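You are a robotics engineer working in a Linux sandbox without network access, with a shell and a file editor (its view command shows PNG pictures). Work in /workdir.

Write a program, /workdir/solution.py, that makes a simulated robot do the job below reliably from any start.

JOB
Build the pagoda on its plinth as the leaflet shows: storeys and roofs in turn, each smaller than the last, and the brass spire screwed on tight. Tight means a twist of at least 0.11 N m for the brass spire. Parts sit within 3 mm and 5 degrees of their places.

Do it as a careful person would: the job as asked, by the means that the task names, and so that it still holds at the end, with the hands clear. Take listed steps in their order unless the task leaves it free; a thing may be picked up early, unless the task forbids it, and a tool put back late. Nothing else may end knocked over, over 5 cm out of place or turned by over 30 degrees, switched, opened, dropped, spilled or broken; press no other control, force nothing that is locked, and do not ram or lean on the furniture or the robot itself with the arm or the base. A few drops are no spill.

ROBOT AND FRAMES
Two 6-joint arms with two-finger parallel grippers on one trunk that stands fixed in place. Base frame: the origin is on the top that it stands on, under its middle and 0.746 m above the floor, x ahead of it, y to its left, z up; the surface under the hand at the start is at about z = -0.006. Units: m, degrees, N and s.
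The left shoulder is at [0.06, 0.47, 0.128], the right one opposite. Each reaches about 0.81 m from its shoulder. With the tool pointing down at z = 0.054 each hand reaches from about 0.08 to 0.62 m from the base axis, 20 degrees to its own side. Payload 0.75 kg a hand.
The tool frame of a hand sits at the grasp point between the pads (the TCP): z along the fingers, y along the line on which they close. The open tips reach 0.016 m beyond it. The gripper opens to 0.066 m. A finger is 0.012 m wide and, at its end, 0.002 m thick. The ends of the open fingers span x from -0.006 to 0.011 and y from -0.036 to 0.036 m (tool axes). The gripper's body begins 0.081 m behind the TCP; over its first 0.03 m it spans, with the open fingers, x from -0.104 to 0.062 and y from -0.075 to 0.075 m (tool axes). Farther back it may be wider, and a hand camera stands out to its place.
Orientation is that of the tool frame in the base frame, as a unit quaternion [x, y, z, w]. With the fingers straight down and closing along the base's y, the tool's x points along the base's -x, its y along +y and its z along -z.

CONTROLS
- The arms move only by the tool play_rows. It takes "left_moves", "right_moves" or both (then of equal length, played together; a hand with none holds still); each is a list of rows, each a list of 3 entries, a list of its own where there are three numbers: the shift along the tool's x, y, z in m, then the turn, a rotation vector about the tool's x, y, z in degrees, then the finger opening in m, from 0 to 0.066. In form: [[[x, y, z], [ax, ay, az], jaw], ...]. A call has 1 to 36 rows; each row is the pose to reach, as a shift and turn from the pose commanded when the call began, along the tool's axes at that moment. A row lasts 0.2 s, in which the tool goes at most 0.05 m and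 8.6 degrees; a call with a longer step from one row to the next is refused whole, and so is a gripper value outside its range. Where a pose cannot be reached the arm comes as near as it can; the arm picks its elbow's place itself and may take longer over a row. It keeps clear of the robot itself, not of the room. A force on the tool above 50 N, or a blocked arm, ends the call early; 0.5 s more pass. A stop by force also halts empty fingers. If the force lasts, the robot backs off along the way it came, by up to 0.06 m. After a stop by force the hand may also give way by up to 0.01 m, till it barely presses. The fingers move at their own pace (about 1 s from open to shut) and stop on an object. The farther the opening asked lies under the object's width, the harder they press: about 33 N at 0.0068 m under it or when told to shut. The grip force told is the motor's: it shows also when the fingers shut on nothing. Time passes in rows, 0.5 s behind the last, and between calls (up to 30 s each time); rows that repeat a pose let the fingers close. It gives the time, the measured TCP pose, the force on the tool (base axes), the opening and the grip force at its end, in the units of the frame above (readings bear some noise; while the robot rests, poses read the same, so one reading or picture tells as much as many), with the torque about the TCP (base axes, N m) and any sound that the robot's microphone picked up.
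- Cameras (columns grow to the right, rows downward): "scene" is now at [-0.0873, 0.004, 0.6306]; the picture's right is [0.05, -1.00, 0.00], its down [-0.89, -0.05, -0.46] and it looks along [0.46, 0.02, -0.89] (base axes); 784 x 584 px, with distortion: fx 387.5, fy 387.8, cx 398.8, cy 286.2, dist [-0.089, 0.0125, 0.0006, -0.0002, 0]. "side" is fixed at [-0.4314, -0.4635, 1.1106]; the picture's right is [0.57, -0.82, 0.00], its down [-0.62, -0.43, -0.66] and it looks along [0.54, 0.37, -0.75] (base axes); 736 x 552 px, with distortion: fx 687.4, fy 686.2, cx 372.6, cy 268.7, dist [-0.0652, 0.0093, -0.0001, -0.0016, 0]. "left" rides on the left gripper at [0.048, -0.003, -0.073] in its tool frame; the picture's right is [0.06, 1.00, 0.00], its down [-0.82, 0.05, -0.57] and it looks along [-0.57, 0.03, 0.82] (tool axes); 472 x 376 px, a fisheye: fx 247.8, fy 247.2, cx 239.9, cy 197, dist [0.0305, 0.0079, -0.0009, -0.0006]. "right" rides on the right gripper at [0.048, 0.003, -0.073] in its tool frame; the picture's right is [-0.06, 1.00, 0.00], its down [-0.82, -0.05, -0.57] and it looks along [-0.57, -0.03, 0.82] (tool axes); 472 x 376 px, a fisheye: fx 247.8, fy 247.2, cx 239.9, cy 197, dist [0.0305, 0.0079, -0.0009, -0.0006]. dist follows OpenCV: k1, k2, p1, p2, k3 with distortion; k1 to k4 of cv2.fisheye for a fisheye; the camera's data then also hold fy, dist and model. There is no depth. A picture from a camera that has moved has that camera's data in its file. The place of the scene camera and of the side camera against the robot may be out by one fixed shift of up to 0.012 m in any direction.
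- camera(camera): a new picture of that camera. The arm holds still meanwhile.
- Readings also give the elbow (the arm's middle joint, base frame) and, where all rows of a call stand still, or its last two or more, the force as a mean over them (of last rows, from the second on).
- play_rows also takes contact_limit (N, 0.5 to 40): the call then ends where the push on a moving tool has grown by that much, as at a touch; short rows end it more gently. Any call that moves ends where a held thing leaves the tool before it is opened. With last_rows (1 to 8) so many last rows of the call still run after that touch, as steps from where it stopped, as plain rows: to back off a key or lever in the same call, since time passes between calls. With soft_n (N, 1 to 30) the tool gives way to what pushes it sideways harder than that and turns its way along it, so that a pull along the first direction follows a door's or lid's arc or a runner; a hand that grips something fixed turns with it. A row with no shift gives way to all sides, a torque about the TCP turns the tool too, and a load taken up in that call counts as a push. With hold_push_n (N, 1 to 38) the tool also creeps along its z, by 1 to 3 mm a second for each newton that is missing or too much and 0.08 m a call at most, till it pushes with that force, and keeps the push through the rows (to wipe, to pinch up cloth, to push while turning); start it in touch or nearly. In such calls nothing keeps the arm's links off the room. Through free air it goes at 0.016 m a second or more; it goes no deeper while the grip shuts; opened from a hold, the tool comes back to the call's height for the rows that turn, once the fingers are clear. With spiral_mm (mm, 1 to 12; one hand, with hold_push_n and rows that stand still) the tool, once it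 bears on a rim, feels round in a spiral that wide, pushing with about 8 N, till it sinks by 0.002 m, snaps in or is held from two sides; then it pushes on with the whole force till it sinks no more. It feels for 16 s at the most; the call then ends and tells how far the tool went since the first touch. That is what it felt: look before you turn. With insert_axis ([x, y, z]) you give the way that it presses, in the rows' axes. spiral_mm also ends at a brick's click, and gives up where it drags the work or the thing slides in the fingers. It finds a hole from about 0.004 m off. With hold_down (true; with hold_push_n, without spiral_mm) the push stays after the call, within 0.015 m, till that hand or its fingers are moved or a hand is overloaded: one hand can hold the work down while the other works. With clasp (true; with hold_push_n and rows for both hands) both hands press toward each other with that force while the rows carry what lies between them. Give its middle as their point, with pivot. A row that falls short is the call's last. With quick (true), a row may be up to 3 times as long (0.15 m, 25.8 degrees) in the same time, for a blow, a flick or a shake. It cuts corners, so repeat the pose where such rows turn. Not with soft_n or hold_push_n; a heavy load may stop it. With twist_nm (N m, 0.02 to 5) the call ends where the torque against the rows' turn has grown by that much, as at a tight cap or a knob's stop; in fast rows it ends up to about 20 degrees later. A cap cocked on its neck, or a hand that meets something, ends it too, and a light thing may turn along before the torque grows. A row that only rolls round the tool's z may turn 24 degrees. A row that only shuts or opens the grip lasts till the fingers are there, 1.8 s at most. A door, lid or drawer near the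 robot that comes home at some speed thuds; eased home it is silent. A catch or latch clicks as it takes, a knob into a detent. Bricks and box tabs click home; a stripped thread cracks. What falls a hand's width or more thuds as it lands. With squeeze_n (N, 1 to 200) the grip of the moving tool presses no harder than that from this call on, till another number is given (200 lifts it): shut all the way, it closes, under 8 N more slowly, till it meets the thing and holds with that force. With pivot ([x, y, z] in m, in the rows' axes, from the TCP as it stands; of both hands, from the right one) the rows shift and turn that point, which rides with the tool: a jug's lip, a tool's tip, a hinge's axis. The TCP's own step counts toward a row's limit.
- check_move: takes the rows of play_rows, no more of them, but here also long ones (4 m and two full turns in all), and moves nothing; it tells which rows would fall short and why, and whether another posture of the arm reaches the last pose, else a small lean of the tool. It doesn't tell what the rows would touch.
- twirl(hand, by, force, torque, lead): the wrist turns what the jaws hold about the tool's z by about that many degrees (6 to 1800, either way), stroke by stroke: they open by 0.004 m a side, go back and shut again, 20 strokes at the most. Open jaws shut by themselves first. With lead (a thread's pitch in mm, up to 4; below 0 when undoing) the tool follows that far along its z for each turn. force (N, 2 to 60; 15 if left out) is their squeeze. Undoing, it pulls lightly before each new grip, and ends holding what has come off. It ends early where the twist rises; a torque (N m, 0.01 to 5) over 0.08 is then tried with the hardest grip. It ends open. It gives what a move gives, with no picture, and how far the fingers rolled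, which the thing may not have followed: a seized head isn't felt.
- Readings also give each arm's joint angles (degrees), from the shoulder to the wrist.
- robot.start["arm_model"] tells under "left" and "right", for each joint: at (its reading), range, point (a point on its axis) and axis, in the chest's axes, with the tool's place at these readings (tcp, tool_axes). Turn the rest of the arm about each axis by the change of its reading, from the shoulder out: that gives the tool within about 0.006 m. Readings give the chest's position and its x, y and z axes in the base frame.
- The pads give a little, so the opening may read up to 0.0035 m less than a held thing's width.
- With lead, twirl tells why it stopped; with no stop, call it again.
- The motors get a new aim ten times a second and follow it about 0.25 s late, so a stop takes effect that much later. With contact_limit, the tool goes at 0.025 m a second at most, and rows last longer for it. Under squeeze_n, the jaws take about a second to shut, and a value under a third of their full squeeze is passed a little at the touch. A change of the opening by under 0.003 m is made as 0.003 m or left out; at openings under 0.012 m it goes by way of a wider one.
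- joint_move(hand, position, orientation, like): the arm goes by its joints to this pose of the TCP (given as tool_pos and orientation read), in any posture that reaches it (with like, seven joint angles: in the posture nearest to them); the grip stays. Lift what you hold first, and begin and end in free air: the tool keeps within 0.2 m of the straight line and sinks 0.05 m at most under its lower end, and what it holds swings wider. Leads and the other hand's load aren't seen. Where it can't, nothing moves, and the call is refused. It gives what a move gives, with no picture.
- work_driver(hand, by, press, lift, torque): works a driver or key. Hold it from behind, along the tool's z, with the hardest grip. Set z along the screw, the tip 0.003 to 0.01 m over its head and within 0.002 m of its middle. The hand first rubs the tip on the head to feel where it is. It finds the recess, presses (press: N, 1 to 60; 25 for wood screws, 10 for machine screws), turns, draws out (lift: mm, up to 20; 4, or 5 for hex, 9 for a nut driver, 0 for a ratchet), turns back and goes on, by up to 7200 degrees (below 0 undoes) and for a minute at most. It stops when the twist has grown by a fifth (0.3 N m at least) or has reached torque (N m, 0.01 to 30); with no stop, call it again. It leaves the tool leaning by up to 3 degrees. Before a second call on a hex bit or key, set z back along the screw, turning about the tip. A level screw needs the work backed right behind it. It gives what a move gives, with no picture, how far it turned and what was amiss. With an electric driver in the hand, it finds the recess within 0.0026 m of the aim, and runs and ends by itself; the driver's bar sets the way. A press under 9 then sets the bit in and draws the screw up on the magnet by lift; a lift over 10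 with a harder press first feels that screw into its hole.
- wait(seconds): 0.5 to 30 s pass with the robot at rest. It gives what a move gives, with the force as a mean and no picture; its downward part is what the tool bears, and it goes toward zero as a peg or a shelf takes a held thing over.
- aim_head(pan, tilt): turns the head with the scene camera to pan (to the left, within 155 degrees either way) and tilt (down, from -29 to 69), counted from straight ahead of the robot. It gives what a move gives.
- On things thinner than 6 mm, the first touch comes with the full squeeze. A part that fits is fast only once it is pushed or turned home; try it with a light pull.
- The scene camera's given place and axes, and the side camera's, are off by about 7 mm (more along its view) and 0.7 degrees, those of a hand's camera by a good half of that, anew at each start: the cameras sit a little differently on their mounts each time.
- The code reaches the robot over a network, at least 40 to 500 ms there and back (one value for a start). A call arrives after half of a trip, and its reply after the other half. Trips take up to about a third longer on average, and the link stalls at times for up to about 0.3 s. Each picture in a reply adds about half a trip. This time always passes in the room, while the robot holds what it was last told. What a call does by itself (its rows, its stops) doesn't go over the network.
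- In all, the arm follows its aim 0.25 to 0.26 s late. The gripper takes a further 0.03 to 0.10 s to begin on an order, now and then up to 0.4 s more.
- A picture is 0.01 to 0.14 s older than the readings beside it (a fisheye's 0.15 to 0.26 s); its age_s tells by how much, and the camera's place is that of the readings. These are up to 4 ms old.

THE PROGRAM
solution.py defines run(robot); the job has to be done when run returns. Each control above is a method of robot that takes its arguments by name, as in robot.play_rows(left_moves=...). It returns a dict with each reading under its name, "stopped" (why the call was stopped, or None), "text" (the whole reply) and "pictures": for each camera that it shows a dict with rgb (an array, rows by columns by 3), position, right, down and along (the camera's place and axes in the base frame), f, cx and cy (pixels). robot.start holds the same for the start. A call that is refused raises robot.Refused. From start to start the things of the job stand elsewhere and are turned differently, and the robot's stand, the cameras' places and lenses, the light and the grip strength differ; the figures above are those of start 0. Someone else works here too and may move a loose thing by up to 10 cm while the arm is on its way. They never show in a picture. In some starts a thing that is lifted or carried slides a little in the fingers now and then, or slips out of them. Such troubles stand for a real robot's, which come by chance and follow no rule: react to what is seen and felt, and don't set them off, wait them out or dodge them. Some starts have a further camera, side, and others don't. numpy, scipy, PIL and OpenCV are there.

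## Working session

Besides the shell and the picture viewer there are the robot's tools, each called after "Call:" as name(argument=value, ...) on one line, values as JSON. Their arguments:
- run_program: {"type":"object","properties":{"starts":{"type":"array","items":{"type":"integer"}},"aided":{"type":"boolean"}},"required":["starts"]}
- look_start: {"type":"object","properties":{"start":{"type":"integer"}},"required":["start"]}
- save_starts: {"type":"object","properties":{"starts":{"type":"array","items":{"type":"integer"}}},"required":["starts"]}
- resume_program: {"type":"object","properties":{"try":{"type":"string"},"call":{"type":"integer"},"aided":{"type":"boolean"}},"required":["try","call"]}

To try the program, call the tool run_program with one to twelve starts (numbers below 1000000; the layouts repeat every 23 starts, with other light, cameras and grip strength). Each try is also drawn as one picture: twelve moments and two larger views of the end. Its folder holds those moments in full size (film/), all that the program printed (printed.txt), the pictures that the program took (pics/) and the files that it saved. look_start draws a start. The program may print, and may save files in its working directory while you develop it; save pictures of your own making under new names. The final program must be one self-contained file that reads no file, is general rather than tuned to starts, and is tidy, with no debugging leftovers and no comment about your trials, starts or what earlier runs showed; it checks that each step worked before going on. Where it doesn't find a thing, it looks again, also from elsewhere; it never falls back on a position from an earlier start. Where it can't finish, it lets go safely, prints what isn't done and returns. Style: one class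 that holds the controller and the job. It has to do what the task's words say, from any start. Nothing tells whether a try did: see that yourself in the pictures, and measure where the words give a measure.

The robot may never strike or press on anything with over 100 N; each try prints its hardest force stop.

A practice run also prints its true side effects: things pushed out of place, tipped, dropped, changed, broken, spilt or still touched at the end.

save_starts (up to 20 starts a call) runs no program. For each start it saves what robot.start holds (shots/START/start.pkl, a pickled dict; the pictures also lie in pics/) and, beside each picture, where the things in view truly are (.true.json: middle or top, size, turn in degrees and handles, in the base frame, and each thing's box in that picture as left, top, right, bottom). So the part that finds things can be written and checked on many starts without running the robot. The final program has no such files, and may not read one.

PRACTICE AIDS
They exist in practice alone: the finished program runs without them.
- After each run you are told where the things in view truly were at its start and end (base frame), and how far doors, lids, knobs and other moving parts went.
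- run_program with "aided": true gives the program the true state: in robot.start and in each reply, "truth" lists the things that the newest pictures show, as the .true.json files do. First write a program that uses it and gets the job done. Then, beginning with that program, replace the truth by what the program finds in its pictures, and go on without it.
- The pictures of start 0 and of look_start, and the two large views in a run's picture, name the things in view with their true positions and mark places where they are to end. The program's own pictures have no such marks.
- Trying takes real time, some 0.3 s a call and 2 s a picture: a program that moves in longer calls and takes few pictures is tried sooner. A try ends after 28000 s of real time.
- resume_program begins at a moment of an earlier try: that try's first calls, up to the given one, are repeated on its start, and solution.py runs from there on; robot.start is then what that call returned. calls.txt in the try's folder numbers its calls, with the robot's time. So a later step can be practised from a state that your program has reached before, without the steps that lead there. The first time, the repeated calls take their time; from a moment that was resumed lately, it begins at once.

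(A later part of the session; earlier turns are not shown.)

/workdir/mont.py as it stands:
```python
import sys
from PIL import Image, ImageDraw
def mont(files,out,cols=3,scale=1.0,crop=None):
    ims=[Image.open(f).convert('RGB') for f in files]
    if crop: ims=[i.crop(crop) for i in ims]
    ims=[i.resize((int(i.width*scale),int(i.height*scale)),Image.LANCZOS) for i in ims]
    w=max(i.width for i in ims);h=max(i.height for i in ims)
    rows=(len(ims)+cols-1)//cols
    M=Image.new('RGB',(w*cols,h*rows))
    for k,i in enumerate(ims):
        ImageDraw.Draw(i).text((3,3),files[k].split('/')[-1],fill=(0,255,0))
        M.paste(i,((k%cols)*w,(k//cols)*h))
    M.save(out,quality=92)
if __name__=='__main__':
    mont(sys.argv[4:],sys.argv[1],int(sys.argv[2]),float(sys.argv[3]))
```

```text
truly, at the end (base frame, m): pagoda plinth middle [0.132, 0.103, 0.015], turned -169.0 degrees; largest pagoda storey middle [0.133, 0.102, 0.046], turned 11.0 degrees; largest pagoda roof middle [0.133, 0.102, 0.075], turned -169.0 degrees; second largest pagoda storey middle [0.133, 0.101, 0.104], turned 11.0 degrees; second largest pagoda roof middle [0.133, 0.101, 0.133], turned 11.0 degrees; second smallest pagoda storey middle [0.133, 0.101, 0.162], turned 101.0 degrees; second smallest pagoda roof middle [0.134, 0.101, 0.191], turned 100.0 degrees; smallest pagoda storey middle [0.134, 0.101, 0.22], turned 10.0 degrees; smallest pagoda roof middle [0.201, -0.366, 0.013], turned 56.0 degrees; brass spire middle [0.486, -0.335, 0.003], turned -31.0 degrees
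[ 1.4  0.1 15.   0.1 -1.6  1.9] true [-0.2 -1.  15.   1. ] tilt 1 [0.9, 5.9, 1.5]
269  offset 0.65 0.63 [ 0.6 -1.4 14.8 -0.1  0.9 -1.1] true [-0.2 -1.  14.  -0. ] tilt 2 [1.3, 7.5, 2.4]
276  lower True [0.9, 5.7, 5.3]
277  offset 0.66 0.64 [ 0.3 -1.5 -0.8  0.2  0.8 -2.1] true [ 0.  0.  0. -0.] tilt 1 [0.9, 5.7, 5.3]
280  placed true [ 0.  0.  0. -0.] tilt 0
284 survey [0, 8, 9] [133. 102.  -4.] [0.132, 0.103, 0.015] -169.0
284 pick right 8 pitch 36 [ 76. -12. 155. -40.  59. 138.] t 457.7
286  locate right 8 moved 6.6 0.63 trim [ 0.2 -0.6  0.4  1.3 -1.9 -1.6]
Trouble: the right arm stopped short: out of reach
290 survey [0, 8, 9] [133. 102.  -4.] [0.132, 0.103, 0.015] -169.0
290 pick right 8 pitch 36 [ 76. -12. 155. -40.  59. 138.] t 467.2
292  locate right 8 moved 6.0 0.68 trim [ 0.2 -0.6  0.4  1.5 -1.9 -1.7]
Trouble: the right arm stopped short: out of reach
296 survey [0, 8, 9] [133. 102.  -4.] [0.132, 0.103, 0.015] -169.0
296 pick right 8 pitch 36 [ 76. -12. 155. -40.  59. 138.] t 476.9
298  locate right 8 moved 5.8 0.68 trim [ 0.2 -0.6  0.3  1.6 -1.8 -1.8]
Trouble: the right arm stopped short: out of reach
302 survey [0, 8, 9] [133. 102.  -4.] [0.132, 0.103, 0.015] -169.0
302 pick right 8 pitch 36 [ 76. -12. 155. -40.  59. 138.] t 486.7
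304  locate right 8 moved 5.5 0.70 trim [ 0.2 -0.6  0.3  1.7 -1.8 -1.8]
Trouble: the right arm stopped short: out of reach
308 survey [0, 8, 9] [133. 102.  -4.] [0.132, 0.103, 0.015] -169.0
308 pick right 8 pitch 36 [ 76. -12. 155. -40.  59. 138.] t 496.4
310  locate right 8 moved 5.5 0.67 trim [ 0.2 -0.7  0.3  1.8 -1.8 -1.9]
Trouble: the right arm stopped short: out of reach
314 survey [0, 8, 9] [133. 102.  -4.] [0.132, 0.103, 0.015] -169.0
314 pick right 8 pitch 36 [ 76. -12. 155. -40.  59. 138.] t 505.9
316  locate right 8 moved 5.0 0.68 trim [ 0.2 -0.8  0.3  1.9 -1.7 -1.8]
Trouble: the right arm stopped short: out of reach
320 survey [0, 8, 9] [133. 102.  -4.] [0.132, 0.103, 0.015] -169.0
320 pick right 8 pitch 36 [ 76. -12. 155. -40.  59. 138.] t 515.6
322  locate right 8 moved 4.6 0.69 trim [ 0.2 -0.7  0.2  2.  -1.7 -1.9]
Trouble: the right arm stopped short: out of reach
326 survey [0, 8, 9] [133. 102.  -4.] [0.132, 0.103, 0.015] -169.0
326 pick right 8 pitch 36 [ 76. -12. 155. -40.  59. 138.] t 525.3
328  locate right 8 moved 4.2 0.69 trim [ 0.2 -0.7  0.2  2.1 -1.6 -1.9]
Trouble: the right arm stopped short: out of reach
Not done: the roof 4 is not set, the spire is not set, the spire is not tight
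331 end 535.0

start 15: the program ran to its end; ended at 771 s after 386 calls; force stops 0; side effects: none; picture: runs/027_start15/film.png
truly, at the start (base frame, m): pagoda plinth middle [0.299, 0.005, 0.02], turned -21.0 degrees; largest pagoda storey middle [0.222, -0.209, 0.02], turned -54.0 degrees; largest pagoda roof middle [0.41, 0.347, 0.019], turned -49.0 degrees; second largest pagoda storey middle [0.108, 0.305, 0.02], turned 57.0 degrees; second largest pagoda roof middle [0.366, -0.196, 0.019], turned 127.0 degrees; second smallest pagoda storey middle [0.106, -0.091, 0.02], turned 21.0 degrees; second smallest pagoda roof middle [0.384, 0.154, 0.019], turned -11.0 degrees; smallest pagoda storey middle [0.12, 0.021, 0.02], turned 14.0 degrees; smallest pagoda roof middle [0.123, -0.308, 0.018], turned -115.0 degrees; brass spire middle [-0.048, -0.215, 0.008], turned -143.0 degrees; pagoda leaflet middle [0.625, -0.095, 0.133], turned -92.0 degrees
truly, at the end (base frame, m): pagoda plinth middle [0.299, 0.004, 0.02], turned -21.0 degrees; largest pagoda storey middle [0.239, 0.044, 0.039], turned -76.0 degrees; largest pagoda roof middle [0.41, 0.347, 0.019], turned -49.0 degrees; second largest pagoda storey middle [0.108, 0.305, 0.02], turned 57.0 degrees; second largest pagoda roof middle [0.374, -0.2, 0.019], turned 128.0 degrees; second smallest pagoda storey middle [0.106, -0.091, 0.02], turned 21.0 degrees; second smallest pagoda roof middle [0.384, 0.154, 0.019], turned -11.0 degrees; smallest pagoda storey middle [0.12, 0.021, 0.02], turned 14.0 degrees; smallest pagoda roof middle [0.123, -0.308, 0.018], turned -115.0 degrees; brass spire middle [-0.048, -0.215, 0.008], turned -143.0 degrees; notebook middle [0.542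, -0.649, 0.006], turned -103.0 degrees
1.2, 6.3]
68  offset 0.63 0.40 [ 3.3  0.3  6.8 -2.  -1.1  0.9] true [-6.9 -1.6  7.  -3. ] tilt 4 [0.0, 1.2, 6.3]
71  offset 0.62 0.45 [ 1.   0.6 16.1 -2.6  0.4  0.5] true [-8.  -4.2 16.  -3. ] tilt 4 [0.8, -0.2, -3.6]
75  offset 0.67 0.45 [-0.  -0.5 14.3  1.2  0.3 -0.5] true [-6.4 -5.7 16.  -4. ] tilt 2 [0.5, 0.6, 1.0]
79  lower True [1.2, 0.4, 4.2]
80  offset 0.65 0.41 [ 0.9 -0.9  7.7 -0.7 -0.6  0.1] true [-5.8 -4.4  9.  -4. ] tilt 2 [1.2, 0.4, 4.2]
83  offset 0.68 0.44 [-2.5 -1.6 12.7  1.4  0.7  0. ] true [-5.7 -7.5 14.  -4. ] tilt 3 [0.0, -0.9, -2.2]
87  offset 0.64 0.44 [-1.6 -0.7 13.6  0.6  0.4 -0.4] true [-7. -7. 15. -4.] tilt 4 [0.3, 0.9, 0.8]
91  offset 0.63 0.44 [-0.7  1.1 15.3 -0.2 -0.   0.1] true [-8.6 -5.5 17.  -4. ] tilt 4 [-0.5, 0.3, 1.1]
93  offset 0.66 0.44 [ 0.3  0.5 14.6 -0.  -0.1  0.1] true [-9.  -4.5 16.  -4. ] tilt 4 [0.6, 1.5, 1.3]
97  lower True [0.2, 1.2, 3.8]
98  offset 0.59 0.40 [ 2.2 -0.   7.2 -2.2 -0.5  0.4] true [-7.5 -2.9  8.  -4. ] tilt 4 [0.2, 1.2, 3.8]
101  offset 0.63 0.41 [-1.2 -0.2 13.7 -0.4  0.8  0.1] true [-8.3 -6.4 15.  -3. ] tilt 4 [-1.0, 0.3, -3.7]
105  offset 0.65 0.44 [-0.8  1.  14.9 -0.2  0.4  0.4] true [-8.6 -5.5 16.  -3. ] tilt 4 [0.1, 0.9, 1.5]
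108  offset 0.66 0.43 [-0.4 -0.5 13.6  0.3  0.2  0.2] true [-7.7 -5.1 15.  -3. ] tilt 4 [0.5, 1.8, 1.2]
112  lower True [0.3, 1.5, 10.0]
113  offset 0.64 0.41 [-0.5  0.1  7.4 -1.8 -0.6  0.3] true [-6.8 -4.7  8.  -4. ] tilt 4 [0.3, 1.5, 10.0]
Trouble: the storey 1 does not go onto its peg
117 put right [ 0.19  0.08 -0.01]
123  lower True [1.4, 2.2, 11.8]
128 survey [0, 1, 2, 3, 4, 5, 6, 7, 8, 9] [302.   5.  -6.] [0.299, 0.004, 0.02] -21.0
128 pick right 1 pitch 20 [ 69.  46.  59.  21.  73. -87.] t 180.8
131  locate right 1 moved 3.1 0.70 trim [-1.2  0.1 -0.1  4.1 -1.  -1.5]
134  locate right 1 moved 0.6 0.75 trim 
   ! 139 play_rows stopped in row 10 (right hand): the held thing left the tool; the comm None
Trouble: the right arm stopped short: stopped in row 10 (right hand): the held thing left the tool; the commanded pose is now the measured one
Trouble: cannot find the storey 1
Trouble: cannot find the storey 1
Trouble: cannot find the storey 1
Trouble: cannot find the storey 1
Trouble: cannot find the storey 1
Not done: the storey 1 is not set, the roof 1 is not set, the storey 2 is not set, the roof 2 is not set, the storey 3 is not set, the roof 3 is not set, the storey 4 is not set, the roof 4 is not set, the spire is not set, the spire is not tight
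386 end 770.8

start 21: the program ran to its end; ended at 730 s after 395 calls; force stops 0; side effects: none; picture: runs/027_start21/film.png
truly, at the start (base frame, m): pagoda plinth middle [0.424, -0.065, 0.013], turned -172.0 degrees; largest pagoda storey middle [0.172, -0.307, 0.012], turned -50.0 degrees; largest pagoda roof middle [0.422, 0.371, 0.011], turned 168.0 degrees; second largest pagoda storey middle [0.174, 0.244, 0.012], turned -113.0 degrees; second largest pagoda roof middle [0.397, 0.158, 0.011], turned -101.0 degrees; second smallest pagoda storey middle [0.271, 0.015, 0.012], turned -153.0 degrees; second smallest pagoda roof middle [0.252, 0.437, 0.011], turned 36.0 degrees; smallest pagoda storey middle [0.268, 0.084, 0.012], turned -88.0 degrees; smallest pagoda roof middle [0.393, -0.246, 0.011], turned -70.0 degrees; brass spire middle [0.608, -0.154, 0.0], turned 117.0 degrees; pagoda leaflet middle [0.7, 0.126, 0.125], turned -90.0 degrees
truly, at the end (base frame, m): pagoda plinth middle [0.42, -0.065, 0.013], turned -172.0 degrees; largest pagoda storey middle [0.42, -0.065, 0.043], turned -82.0 degrees; largest pagoda roof middle [0.419, -0.065, 0.072], turned -172.0 degrees; second largest pagoda storey middle [0.419, -0.065, 0.101], turned -82.0 degrees; second largest pagoda roof middle [0.419, -0.065, 0.13], turned -82.0 degrees; second smallest pagoda storey middle [0.419, -0.065, 0.159], turned -82.0 degrees; second smallest pagoda roof middle [0.418, -0.065, 0.188], turned -82.0 degrees; smallest pagoda storey middle [0.418, -0.065, 0.217], turned -172.0 degrees; smallest pagoda roof middle [0.418, -0.065, 0.245], turned -171.0 degrees; brass spire middle [0.608, -0.154, 0.0], turned 117.0 degrees
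.5, 5.4, 3.3]
368  offset 0.55 0.59 [-0.   1.9  9.8  2.9 -0.2  0. ] true [ 0.7 -2.1  8.   0. ] tilt 3 [2.5, 5.4, 3.3]
371  offset 0.49 0.57 [-0.8 -1.2 25.1  1.9 -0.1 -0.5] true [ 1.1  0.9 23.   0. ] tilt 3 [-4.3, -4.6, -4.0]
375  offset 0.55 0.59 [-0.1 -0.4 15.  -2.2 -0.1  0.7] true [ 0.7 -2.1 14.   1. ] tilt 1 [3.4, 6.0, 1.1]
381  lower True [2.9, 5.5, 2.0]
382  offset 0.59 0.60 [-0.2 -0.7  0.3 -0.4  0.1  0.1] true [ 0.  0. -1. -0.] tilt 1 [2.9, 5.5, 2.0]
385  placed true [0. 0. 0. 1.] tilt 0
388 survey [0, 9] [420. -66.  -6.] [0.42, -0.065, 0.013] -172.0
388 stance ('right', 0.035) (np.float64(48.314317649681236), 30, 60)
388 pick left 9 pitch 72 [-47.  nan  nan  nan  nan  nan] t 719.5
Trouble: the left arm cannot reach its goal
389 survey [0, 9] [420. -66.  -6.] [0.42, -0.065, 0.013] -172.0
389 stance ('right', 0.035) (np.float64(48.333486037210434), 30, 60)
389 pick left 9 pitch 72 [-47.  nan  nan  nan  nan  nan] t 719.5
Trouble: the left arm cannot reach its goal
390 survey [0, 9] [420. -66.  -6.] [0.42, -0.065, 0.013] -172.0
390 stance ('right', 0.035) (np.float64(48.3287538159413), 30, 60)
390 pick left 9 pitch 72 [-47.  nan  nan  nan  nan  nan] t 719.5
Trouble: the left arm cannot reach its goal
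391 survey [0, 9] [420. -66.  -6.] [0.42, -0.065, 0.013] -172.0
391 stance ('right', 0.035) (np.float64(48.319880668602686), 30, 60)
391 pick left 9 pitch 72 [-47.  nan  nan  nan  nan  nan] t 719.5
Trouble: the left arm cannot reach its goal
392 survey [0, 9] [420. -66.  -6.] [0.42, -0.065, 0.013] -172.0
392 stance ('right', 0.035) (np.float64(48.314291586558035), 30, 60)
392 pick left 9 pitch 72 [-47.  nan  nan  nan  nan  nan] t 719.5
Trouble: the left arm cannot reach its goal
393 survey [0, 9] [420. -66.  -6.] [0.42, -0.065, 0.013] -172.0
393 stance ('right', 0.035) (np.float64(48.31605998248664), 30, 60)
393 pick left 9 pitch 72 [-47.  nan  nan  nan  nan  nan] t 719.5
Trouble: the left arm cannot reach its goal
394 survey [0, 9] [420. -65.  -6.] [0.42, -0.065, 0.013] -172.0
394 stance ('right', 0.035) (np.float64(48.333131691669315), 30, 60)
394 pick left 9 pitch 72 [-47.  nan  nan  nan  nan  nan] t 719.5
Trouble: the left arm cannot reach its goal
395 survey [0, 9] [420. -66.  -6.] [0.42, -0.065, 0.013] -172.0
395 stance ('right', 0.035) (np.float64(48.31801498141828), 30, 60)
395 pick left 9 pitch 72 [-47.  nan  nan  nan  nan  nan] t 719.5
Trouble: the left arm cannot reach its goal
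Not done: the spire is not set, the spire is not tight
395 end 719.5

start 22: the program ran to its end; ended at 1272 s after 715 calls; force stops 0; side effects: none; picture: runs/027_start22/film.png
truly, at the start (base frame, m): pagoda plinth middle [0.4, -0.074, 0.016], turned 143.0 degrees; largest pagoda storey middle [0.525, 0.07, 0.015], turned 89.0 degrees; largest pagoda roof middle [0.334, 0.473, 0.014], turned -119.0 degrees; second largest pagoda storey middle [0.198, 0.307, 0.015], turned -107.0 degrees; second largest pagoda roof middle [0.197, -0.268, 0.014], turned 126.0 degrees; second smallest pagoda storey middle [0.403, -0.324, 0.015], turned -31.0 degrees; second smallest pagoda roof middle [0.324, 0.21, 0.014], turned 4.0 degrees; smallest pagoda storey middle [0.435, 0.093, 0.015], turned 89.0 degrees; smallest pagoda roof middle [0.54, -0.24, 0.014], turned 131.0 degrees; brass spire middle [0.291, 0.075, 0.003], turned 136.0 degrees; pagoda leaflet middle [0.681, 0.166, 0.128], turned -80.0 degrees
truly, at the end (base frame, m): pagoda plinth middle [0.398, -0.067, 0.016], turned 137.0 degrees; largest pagoda storey middle [0.398, -0.067, 0.046], turned 44.0 degrees; largest pagoda roof middle [0.398, -0.067, 0.075], turned 133.0 degrees; second largest pagoda storey middle [0.398, -0.067, 0.104], turned -44.0 degrees; second largest pagoda roof middle [0.398, -0.067, 0.133], turned 138.0 degrees; second smallest pagoda storey middle [0.398, -0.067, 0.162], turned -43.0 degrees; second smallest pagoda roof middle [0.398, -0.067, 0.191], turned -43.0 degrees; smallest pagoda storey middle [0.398, -0.068, 0.22], turned 138.0 degrees; smallest pagoda roof middle [0.398, -0.068, 0.249], turned 139.0 degrees; brass spire middle [0.398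, -0.068, 0.286], turned -173.0 degrees
47.7 true [0. 0. 5.] yaw 133.0 tilt 0 roof 138.0 0 plinth 142.0 t 906.8
553  top 0.68 0.64 h 4.6 [394.6 -74.  257.2] 47.8 true [0. 0. 4.] yaw -5.0 tilt 0 roof 138.0 0 plinth 142.0 t 926.5
563  top 0.67 0.64 h 4.3 [394.2 -73.7 257.5] 47.7 true [0. 0. 4.] yaw -145.0 tilt 0 roof 138.0 0 plinth 142.0 t 947.1
574  top 0.67 0.68 h 3.8 [393.  -74.6 257.2] 47.7 true [0. 0. 4.] yaw 76.0 tilt 0 roof 138.0 0 plinth 142.0 t 971.3
583  top 0.70 0.65 h 3.4 [393.5 -74.2 257.3] 48.3 true [0. 0. 3.] yaw -63.0 tilt 0 roof 138.0 0 plinth 142.0 t 990.8
593  top 0.67 0.69 h 3.1 [393.9 -73.7 257.4] 48.6 true [0. 0. 3.] yaw 158.0 tilt 0 roof 139.0 0 plinth 142.0 t 1013.0
602  top 0.67 0.65 h 2.5 [393.3 -74.2 257.3] 48.8 true [-1.  0.  3.] yaw 19.0 tilt 0 roof 139.0 0 plinth 142.0 t 1032.9
611  top 0.68 0.67 h 2.2 [393.9 -73.6 257.5] 49.3 true [0. 0. 2.] yaw -120.0 tilt 0 roof 139.0 0 plinth 142.0 t 1053.3
621  top 0.69 0.70 h 1.8 [394.  -73.6 257.3] 48.8 true [0. 0. 2.] yaw 100.0 tilt 0 roof 139.0 0 plinth 142.0 t 1076.5
630  top 0.68 0.65 h 1.4 [394.  -73.5 257.6] 49.0 true [0. 0. 1.] yaw -39.0 tilt 0 roof 139.0 0 plinth 142.0 t 1095.7
640  top 0.69 0.68 h 1.0 [393.8 -73.4 257.3] 49.2 true [0. 0. 1.] yaw -179.0 tilt 0 roof 139.0 0 plinth 142.0 t 1118.2
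657  top 0.67 0.69 h 0.6 [395.5 -71.9 257.4] 49.4 true [0. 0. 1.] yaw 43.0 tilt 0 roof 139.0 0 plinth 142.0 t 1152.2
677  top 0.63 0.65 h 0.3 [395.9 -72.  257.4] 47.0 true [0. 0. 0.] yaw -96.0 tilt 0 roof 137.0 0 plinth 142.0 t 1191.7
   ! 689 play_rows stopped in row 7 (right hand): the torque grew by the amount asked; th None
   ! 690 play_rows stopped in row 3 (right hand): the torque grew by the amount asked; th None
691   swivel 2.3 22 [-0.4  0.7 -1.7] M 0.38 [-2.2, -5.6, 12.0] 0.021
692   swivel 2.3 0 [0.4 5.2 1.3] M 0.20 [-3.1, -6.8, -10.6] 0.021
695  top 0.57 0.79 h -0.3 [397.8 -69.1 258.3] 33.6 true [0. 0. 0.] yaw 173.0 tilt 0 roof 124.0 0 plinth 137.0 t 1226.2
697 inspect 0.42 0.45 0.51 0.51 0.58 0.56 0.57 0.51 0.50 0.59 0.55 0.57 [ -2.7  -5.5  -8.7 -12.  -13.7 -15.4 -14.8 -14.2] [-3, -6, -9, -12, -12, -15, -13, -13] true [0. 0. 0.] yaw 173.0 tilt 0 roof 124.0 0 plinth 137.0
699  top 0.62 0.79 h 0.2 [396.7 -70.3 257.4] 33.9 true [0. 0. 0.] yaw 173.0 tilt 0 roof 124.0 0 plinth 137.0 t 1238.3
715 inspect 0.53 0.51 0.47 0.46 0.60 0.56 0.51 0.48 0.46 0.61 0.56 [-1.7 -3.3 -1.3  0.7  0.4  0.1  0.6  1.2] [-3, -4, -1, 1, 0, 0, 1, 2] true [0. 0. 0.] yaw -173.0 tilt 0 roof 139.0 0 plinth 137.0
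The pagoda is built.
715 end 1271.5
```

```bash
cd /workdir && ls runs | tail -13 && for s in 2 3 4 5 6 7 8 9 15 21 22; do echo == $s; grep -nE "Trouble|  ! " runs/027_start$s/printed.txt | cut -c1-150 | uniq -f1 | head -8; done; cat oor.py; python3 oor.py 027_start9 | head -8; head -32 runs/027_start15/printed.txt | cut -c1-150
```

```text
026_start4
027_start1
027_start15
027_start2
027_start21
027_start22
027_start3
027_start4
027_start5
027_start6
027_start7
027_start8
027_start9
== 2
== 3
== 4
112:   ! 383 play_rows stopped in row 7 (left hand): the held thing left the tool; the comman None
113:Trouble: the left arm stopped short: stopped in row 7 (left hand): the held thing left the tool; the commanded pose is now the measured one
119:Trouble: the fingers met the spire
== 5
117:Trouble: the spire is not on its stud
== 6
== 7
35:Trouble: the roof 1 does not go onto its peg
168:   ! 608 play_rows stopped in row 7 (left hand): the torque grew by the amount asked; the None
== 8
147:Trouble: no free way for the left arm
== 9
85:Trouble: the right arm stopped short: out of reach
== 15
6:   ! 27 play_rows stopped in row 7 (right hand): the held thing left the tool; the comma None
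7:Trouble: the right arm stopped short: stopped in row 7 (right hand): the held thing left the tool; the commanded pose is now the measured one
35:Trouble: the storey 1 does not go onto its peg
42:   ! 139 play_rows stopped in row 10 (right hand): the held thing left the tool; the comm None
43:Trouble: the right arm stopped short: stopped in row 10 (right hand): the held thing left the tool; the commanded pose is now the measured one
44:Trouble: cannot find the storey 1
== 21
116:Trouble: the left arm cannot reach its goal
== 22
47:Trouble: the storey 2 does not go onto its peg
147:   ! 474 play_rows stopped in row 5 (right hand): the held thing left the tool; the comma None
148:Trouble: the right arm stopped short: stopped in row 5 (right hand): the held thing left the tool; the commanded pose is now the measured one
152:Trouble: the spire rests another way
182:   ! 689 play_rows stopped in row 7 (right hand): the torque grew by the amount asked; th None
183:   ! 690 play_rows stopped in row 3 (right hand): the torque grew by the amount asked; th None
from lib import *
for run in sys.argv[1:]:
    L=pickle.load(open(f'runs/{run}/log.pkl','rb'))
    for e in L:
        if e[1]=='look': continue
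        r=e[3]
        if any('out of reach' in k for k in r): print(run,e[0],[v for k,v in r.items() if 'reach' in k or 'joint ang' in k or 'tool_pos' in k])
027_start9 287 [[0.2985, 0.4677, 0.2767], [0.4, -22.1, 0.0, 102.9, 0.1, 99.2, 2.4], [0.2097, -0.3629, 0.0622], [74.3, -17.3, 0.0, 152.0, -39.6, 64.7, 133.2], "row 4 (row 4: the arm would meet the robot's body; short by 0.009 m and 1.0 degrees)"]
027_start9 293 [[0.2985, 0.4677, 0.2767], [0.4, -22.1, 0.0, 102.9, 0.1, 99.2, 2.4], [0.2086, -0.3617, 0.0635], [75.1, -17.9, 0.0, 152.2, -39.7, 64.9, 133.6], "row 4 (row 4: the arm would meet the robot's body; short by 0.011 m and 2.0 degrees)"]
027_start9 299 [[0.2985, 0.4677, 0.2768], [0.4, -22.1, 0.0, 102.9, 0.1, 99.2, 2.4], [0.2086, -0.3619, 0.0637], [74.8, -17.7, 0.0, 151.9, -39.5, 65.1, 133.6], "row 4 (row 4: the arm would meet the robot's body; short by 0.012 m and 2.0 degrees)"]
027_start9 305 [[0.2985, 0.4677, 0.2768], [0.4, -22.1, 0.0, 102.9, 0.1, 99.2, 2.4], [0.2093, -0.3621, 0.0649], [74.8, -18.1, 0.0, 152.0, -39.7, 65.2, 133.1], "row 4 (row 4: the arm would meet the robot's body; short by 0.012 m and 2.0 degrees)"]
027_start9 311 [[0.2985, 0.4677, 0.2768], [0.4, -22.1, 0.0, 102.9, 0.1, 99.2, 2.4], [0.2088, -0.3626, 0.0623], [74.7, -17.1, 0.0, 152.0, -39.5, 65.0, 134.0], "row 4 (row 4: the arm would meet the robot's body; short by 0.009 m and 1.0 degrees)"]
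027_start9 317 [[0.2985, 0.4677, 0.2768], [0.4, -22.1, 0.0, 102.9, 0.1, 99.2, 2.4], [0.2102, -0.3622, 0.0619], [74.5, -16.9, 0.0, 151.9, -39.9, 64.8, 133.9], "row 4 (row 4: the arm would meet the robot's body; short by 0.009 m and 1.0 degrees)"]
027_start9 323 [[0.2985, 0.4677, 0.2768], [0.4, -22.1, 0.0, 102.9, 0.1, 99.2, 2.4], [0.2095, -0.3628, 0.0647], [74.8, -17.9, 0.0, 152.0, -39.8, 65.3, 133.2], "row 4 (row 4: the arm would meet the robot's body; short by 0.012 m and 2.0 degrees)"]
027_start9 329 [[0.2986, 0.4677, 0.2768], [0.4, -22.1, 0.0, 102.9, 0.1, 99.2, 2.4], [0.2075, -0.3615, 0.0653], [75.7, -18.0, 0.0, 152.0, -39.7, 65.5, 133.5], "row 4 (row 4: the arm would meet the robot's body; short by 0.012 m and 2.0 degrees)"]
15 survey [0, 1, 2, 3, 4, 5, 6, 7, 8, 9] [302.   6.  -6.] [0.299, 0.005, 0.02] -21.0
15 pick right 1 pitch 10 [ 60.   0. 133.  -6.  38.  28.] t 14.2
17  locate right 1 moved 63.6 0.17 0.62 trim [0. 0. 0. 0. 0. 0.]
19  locate right 1 moved 3.4 0.76 trim [ 0.   0.2 -0.6  3.4 -0.6 -0.3]
22  locate right 1 moved 0.6 0.87 trim 
   ! 27 play_rows stopped in row 7 (right hand): the held thing left the tool; the comma None
Trouble: the right arm stopped short: stopped in row 7 (right hand): the held thing left the tool; the commanded pose is now the measured one
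31 survey [0, 1, 2, 3, 4, 5, 6, 7, 8, 9] [302.   6.  -6.] [0.299, 0.005, 0.02] -21.0
31 pick right 1 pitch 10 [ 54.  15. 112.   9.  46. -47.] t 40.6
33  locate right 1 moved 6.6 0.84 trim [-0.9  0.1 -0.2  3.8 -1.  -0.9]
37  locate right 1 moved 0.7 0.82 trim 
45  tower left 0.51 [-0.5  0.5  0.4 -0.1 -0.   0.8] [ 0.1  0.2  0.3  0.2 -0.8  1.6]
47  offset 0.76 0.51 [-5.8 -7.3 49.5  1.4  0.3  0.2] true [ 6.  -7.3 49.  -0. ] tilt 1 [-2.4, -5.2, -2.2]
52  offset 0.63 0.40 [ 2.6 -0.6 14.3  1.7 -0.2  1.9] true [-1.9 -0.7 15.  -0. ] tilt 1 [0.2, 1.0, 0.9]
55  offset 0.64 0.44 [ 2.4 -2.2 12.2  1.7 -0.6  2. ] true [-2.1 -2.9 14.  -1. ] tilt 2 [0.2, 0.7, 1.4]
58  offset 0.63 0.43 [ 1.7 -1.  13.5  0.7 -0.7  1.1] true [-4.9 -4.  16.  -2. ] tilt 4 [0.0, 0.3, 0.9]
63  offset 0.64 0.45 [ 0.7  0.  14.6  0.1 -0.3  0.3] true [-5.8 -4.4 16.  -3. ] tilt 4 [0.4, 0.0, 1.8]
67  lower True [0.0, 1.2, 6.3]
68  offset 0.63 0.40 [ 3.3  0.3  6.8 -2.  -1.1  0.9] true [-6.9 -1.6  7.  -3. ] tilt 4 [0.0, 1.2, 6.3]
71  offset 0.62 0.45 [ 1.   0.6 16.1 -2.6  0.4  0.5] true [-8.  -4.2 16.  -3. ] tilt 4 [0.8, -0.2, -3.6]
75  offset 0.67 0.45 [-0.  -0.5 14.3  1.2  0.3 -0.5] true [-6.4 -5.7 16.  -4. ] tilt 2 [0.5, 0.6, 1.0]
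79  lower True [1.2, 0.4, 4.2]
80  offset 0.65 0.41 [ 0.9 -0.9  7.7 -0.7 -0.6  0.1] true [-5.8 -4.4  9.  -4. ] tilt 2 [1.2, 0.4, 4.2]
83  offset 0.68 0.44 [-2.5 -1.6 12.7  1.4  0.7  0. ] true [-5.7 -7.5 14.  -4. ] tilt 3 [0.0, -0.9, -2.2]
87  offset 0.64 0.44 [-1.6 -0.7 13.6  0.6  0.4 -0.4] true [-7. -7. 15. -4.] tilt 4 [0.3, 0.9, 0.8]
91  offset 0.63 0.44 [-0.7  1.1 15.3 -0.2 -0.   0.1] true [-8.6 -5.5 17.  -4. ] tilt 4 [-0.5, 0.3, 1.1]
93  offset 0.66 0.44 [ 0.3  0.5 14.6 -0.  -0.1  0.1] true [-9.  -4.5 16.  -4. ] tilt 4 [0.6, 1.5, 1.3]
97  lower True [0.2, 1.2, 3.8]
98  offset 0.59 0.40 [ 2.2 -0.   7.2 -2.2 -0.5  0.4] true [-7.5 -2.9  8.  -4. ] tilt 4 [0.2, 1.2, 3.8]
101  offset 0.63 0.41 [-1.2 -0.2 13.7 -0.4  0.8  0.1] true [-8.3 -6.4 15.  -3. ] tilt 4 [-1.0, 0.3, -3.7]
105  offset 0.65 0.44 [-0.8  1.  14.9 -0.2  0.4  0.4] true [-8.6 -5.5 16.  -3. ] tilt 4 [0.1, 0.9, 1.5]
108  offset 0.66 0.43 [-0.4 -0.5 13.6  0.3  0.2  0.2] true [-7.7 -5.1 15.  -3. ] tilt 4 [0.5, 1.8, 1.2]
```

```bash
cd /workdir && ls runs/027_start15 | grep -E "^v(04|05|06|14)" | tr '\n' ' '; ls runs/027_start15/film; python3 mont.py pics/m.jpg 2 0.9 runs/027_start15/v047l.jpg runs/027_start15/v063l.jpg $(ls runs/027_start15/v14*s.jpg | head -1) runs/027_start5/v368l.jpg
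```

```text
v041r.jpg v045l.jpg v046r.jpg v047l.jpg v052l.jpg v055l.jpg v058l.jpg v063l.jpg v068l.jpg v143s.jpg v145s.jpg v147s.jpg v149s.jpg 00_0s.png
01_37s.png
02_84s.png
03_170s.png
04_218s.png
05_326s.png
06_412s.png
07_441s.png
08_521s.png
09_620s.png
10_666s.png
11_771s.png
```

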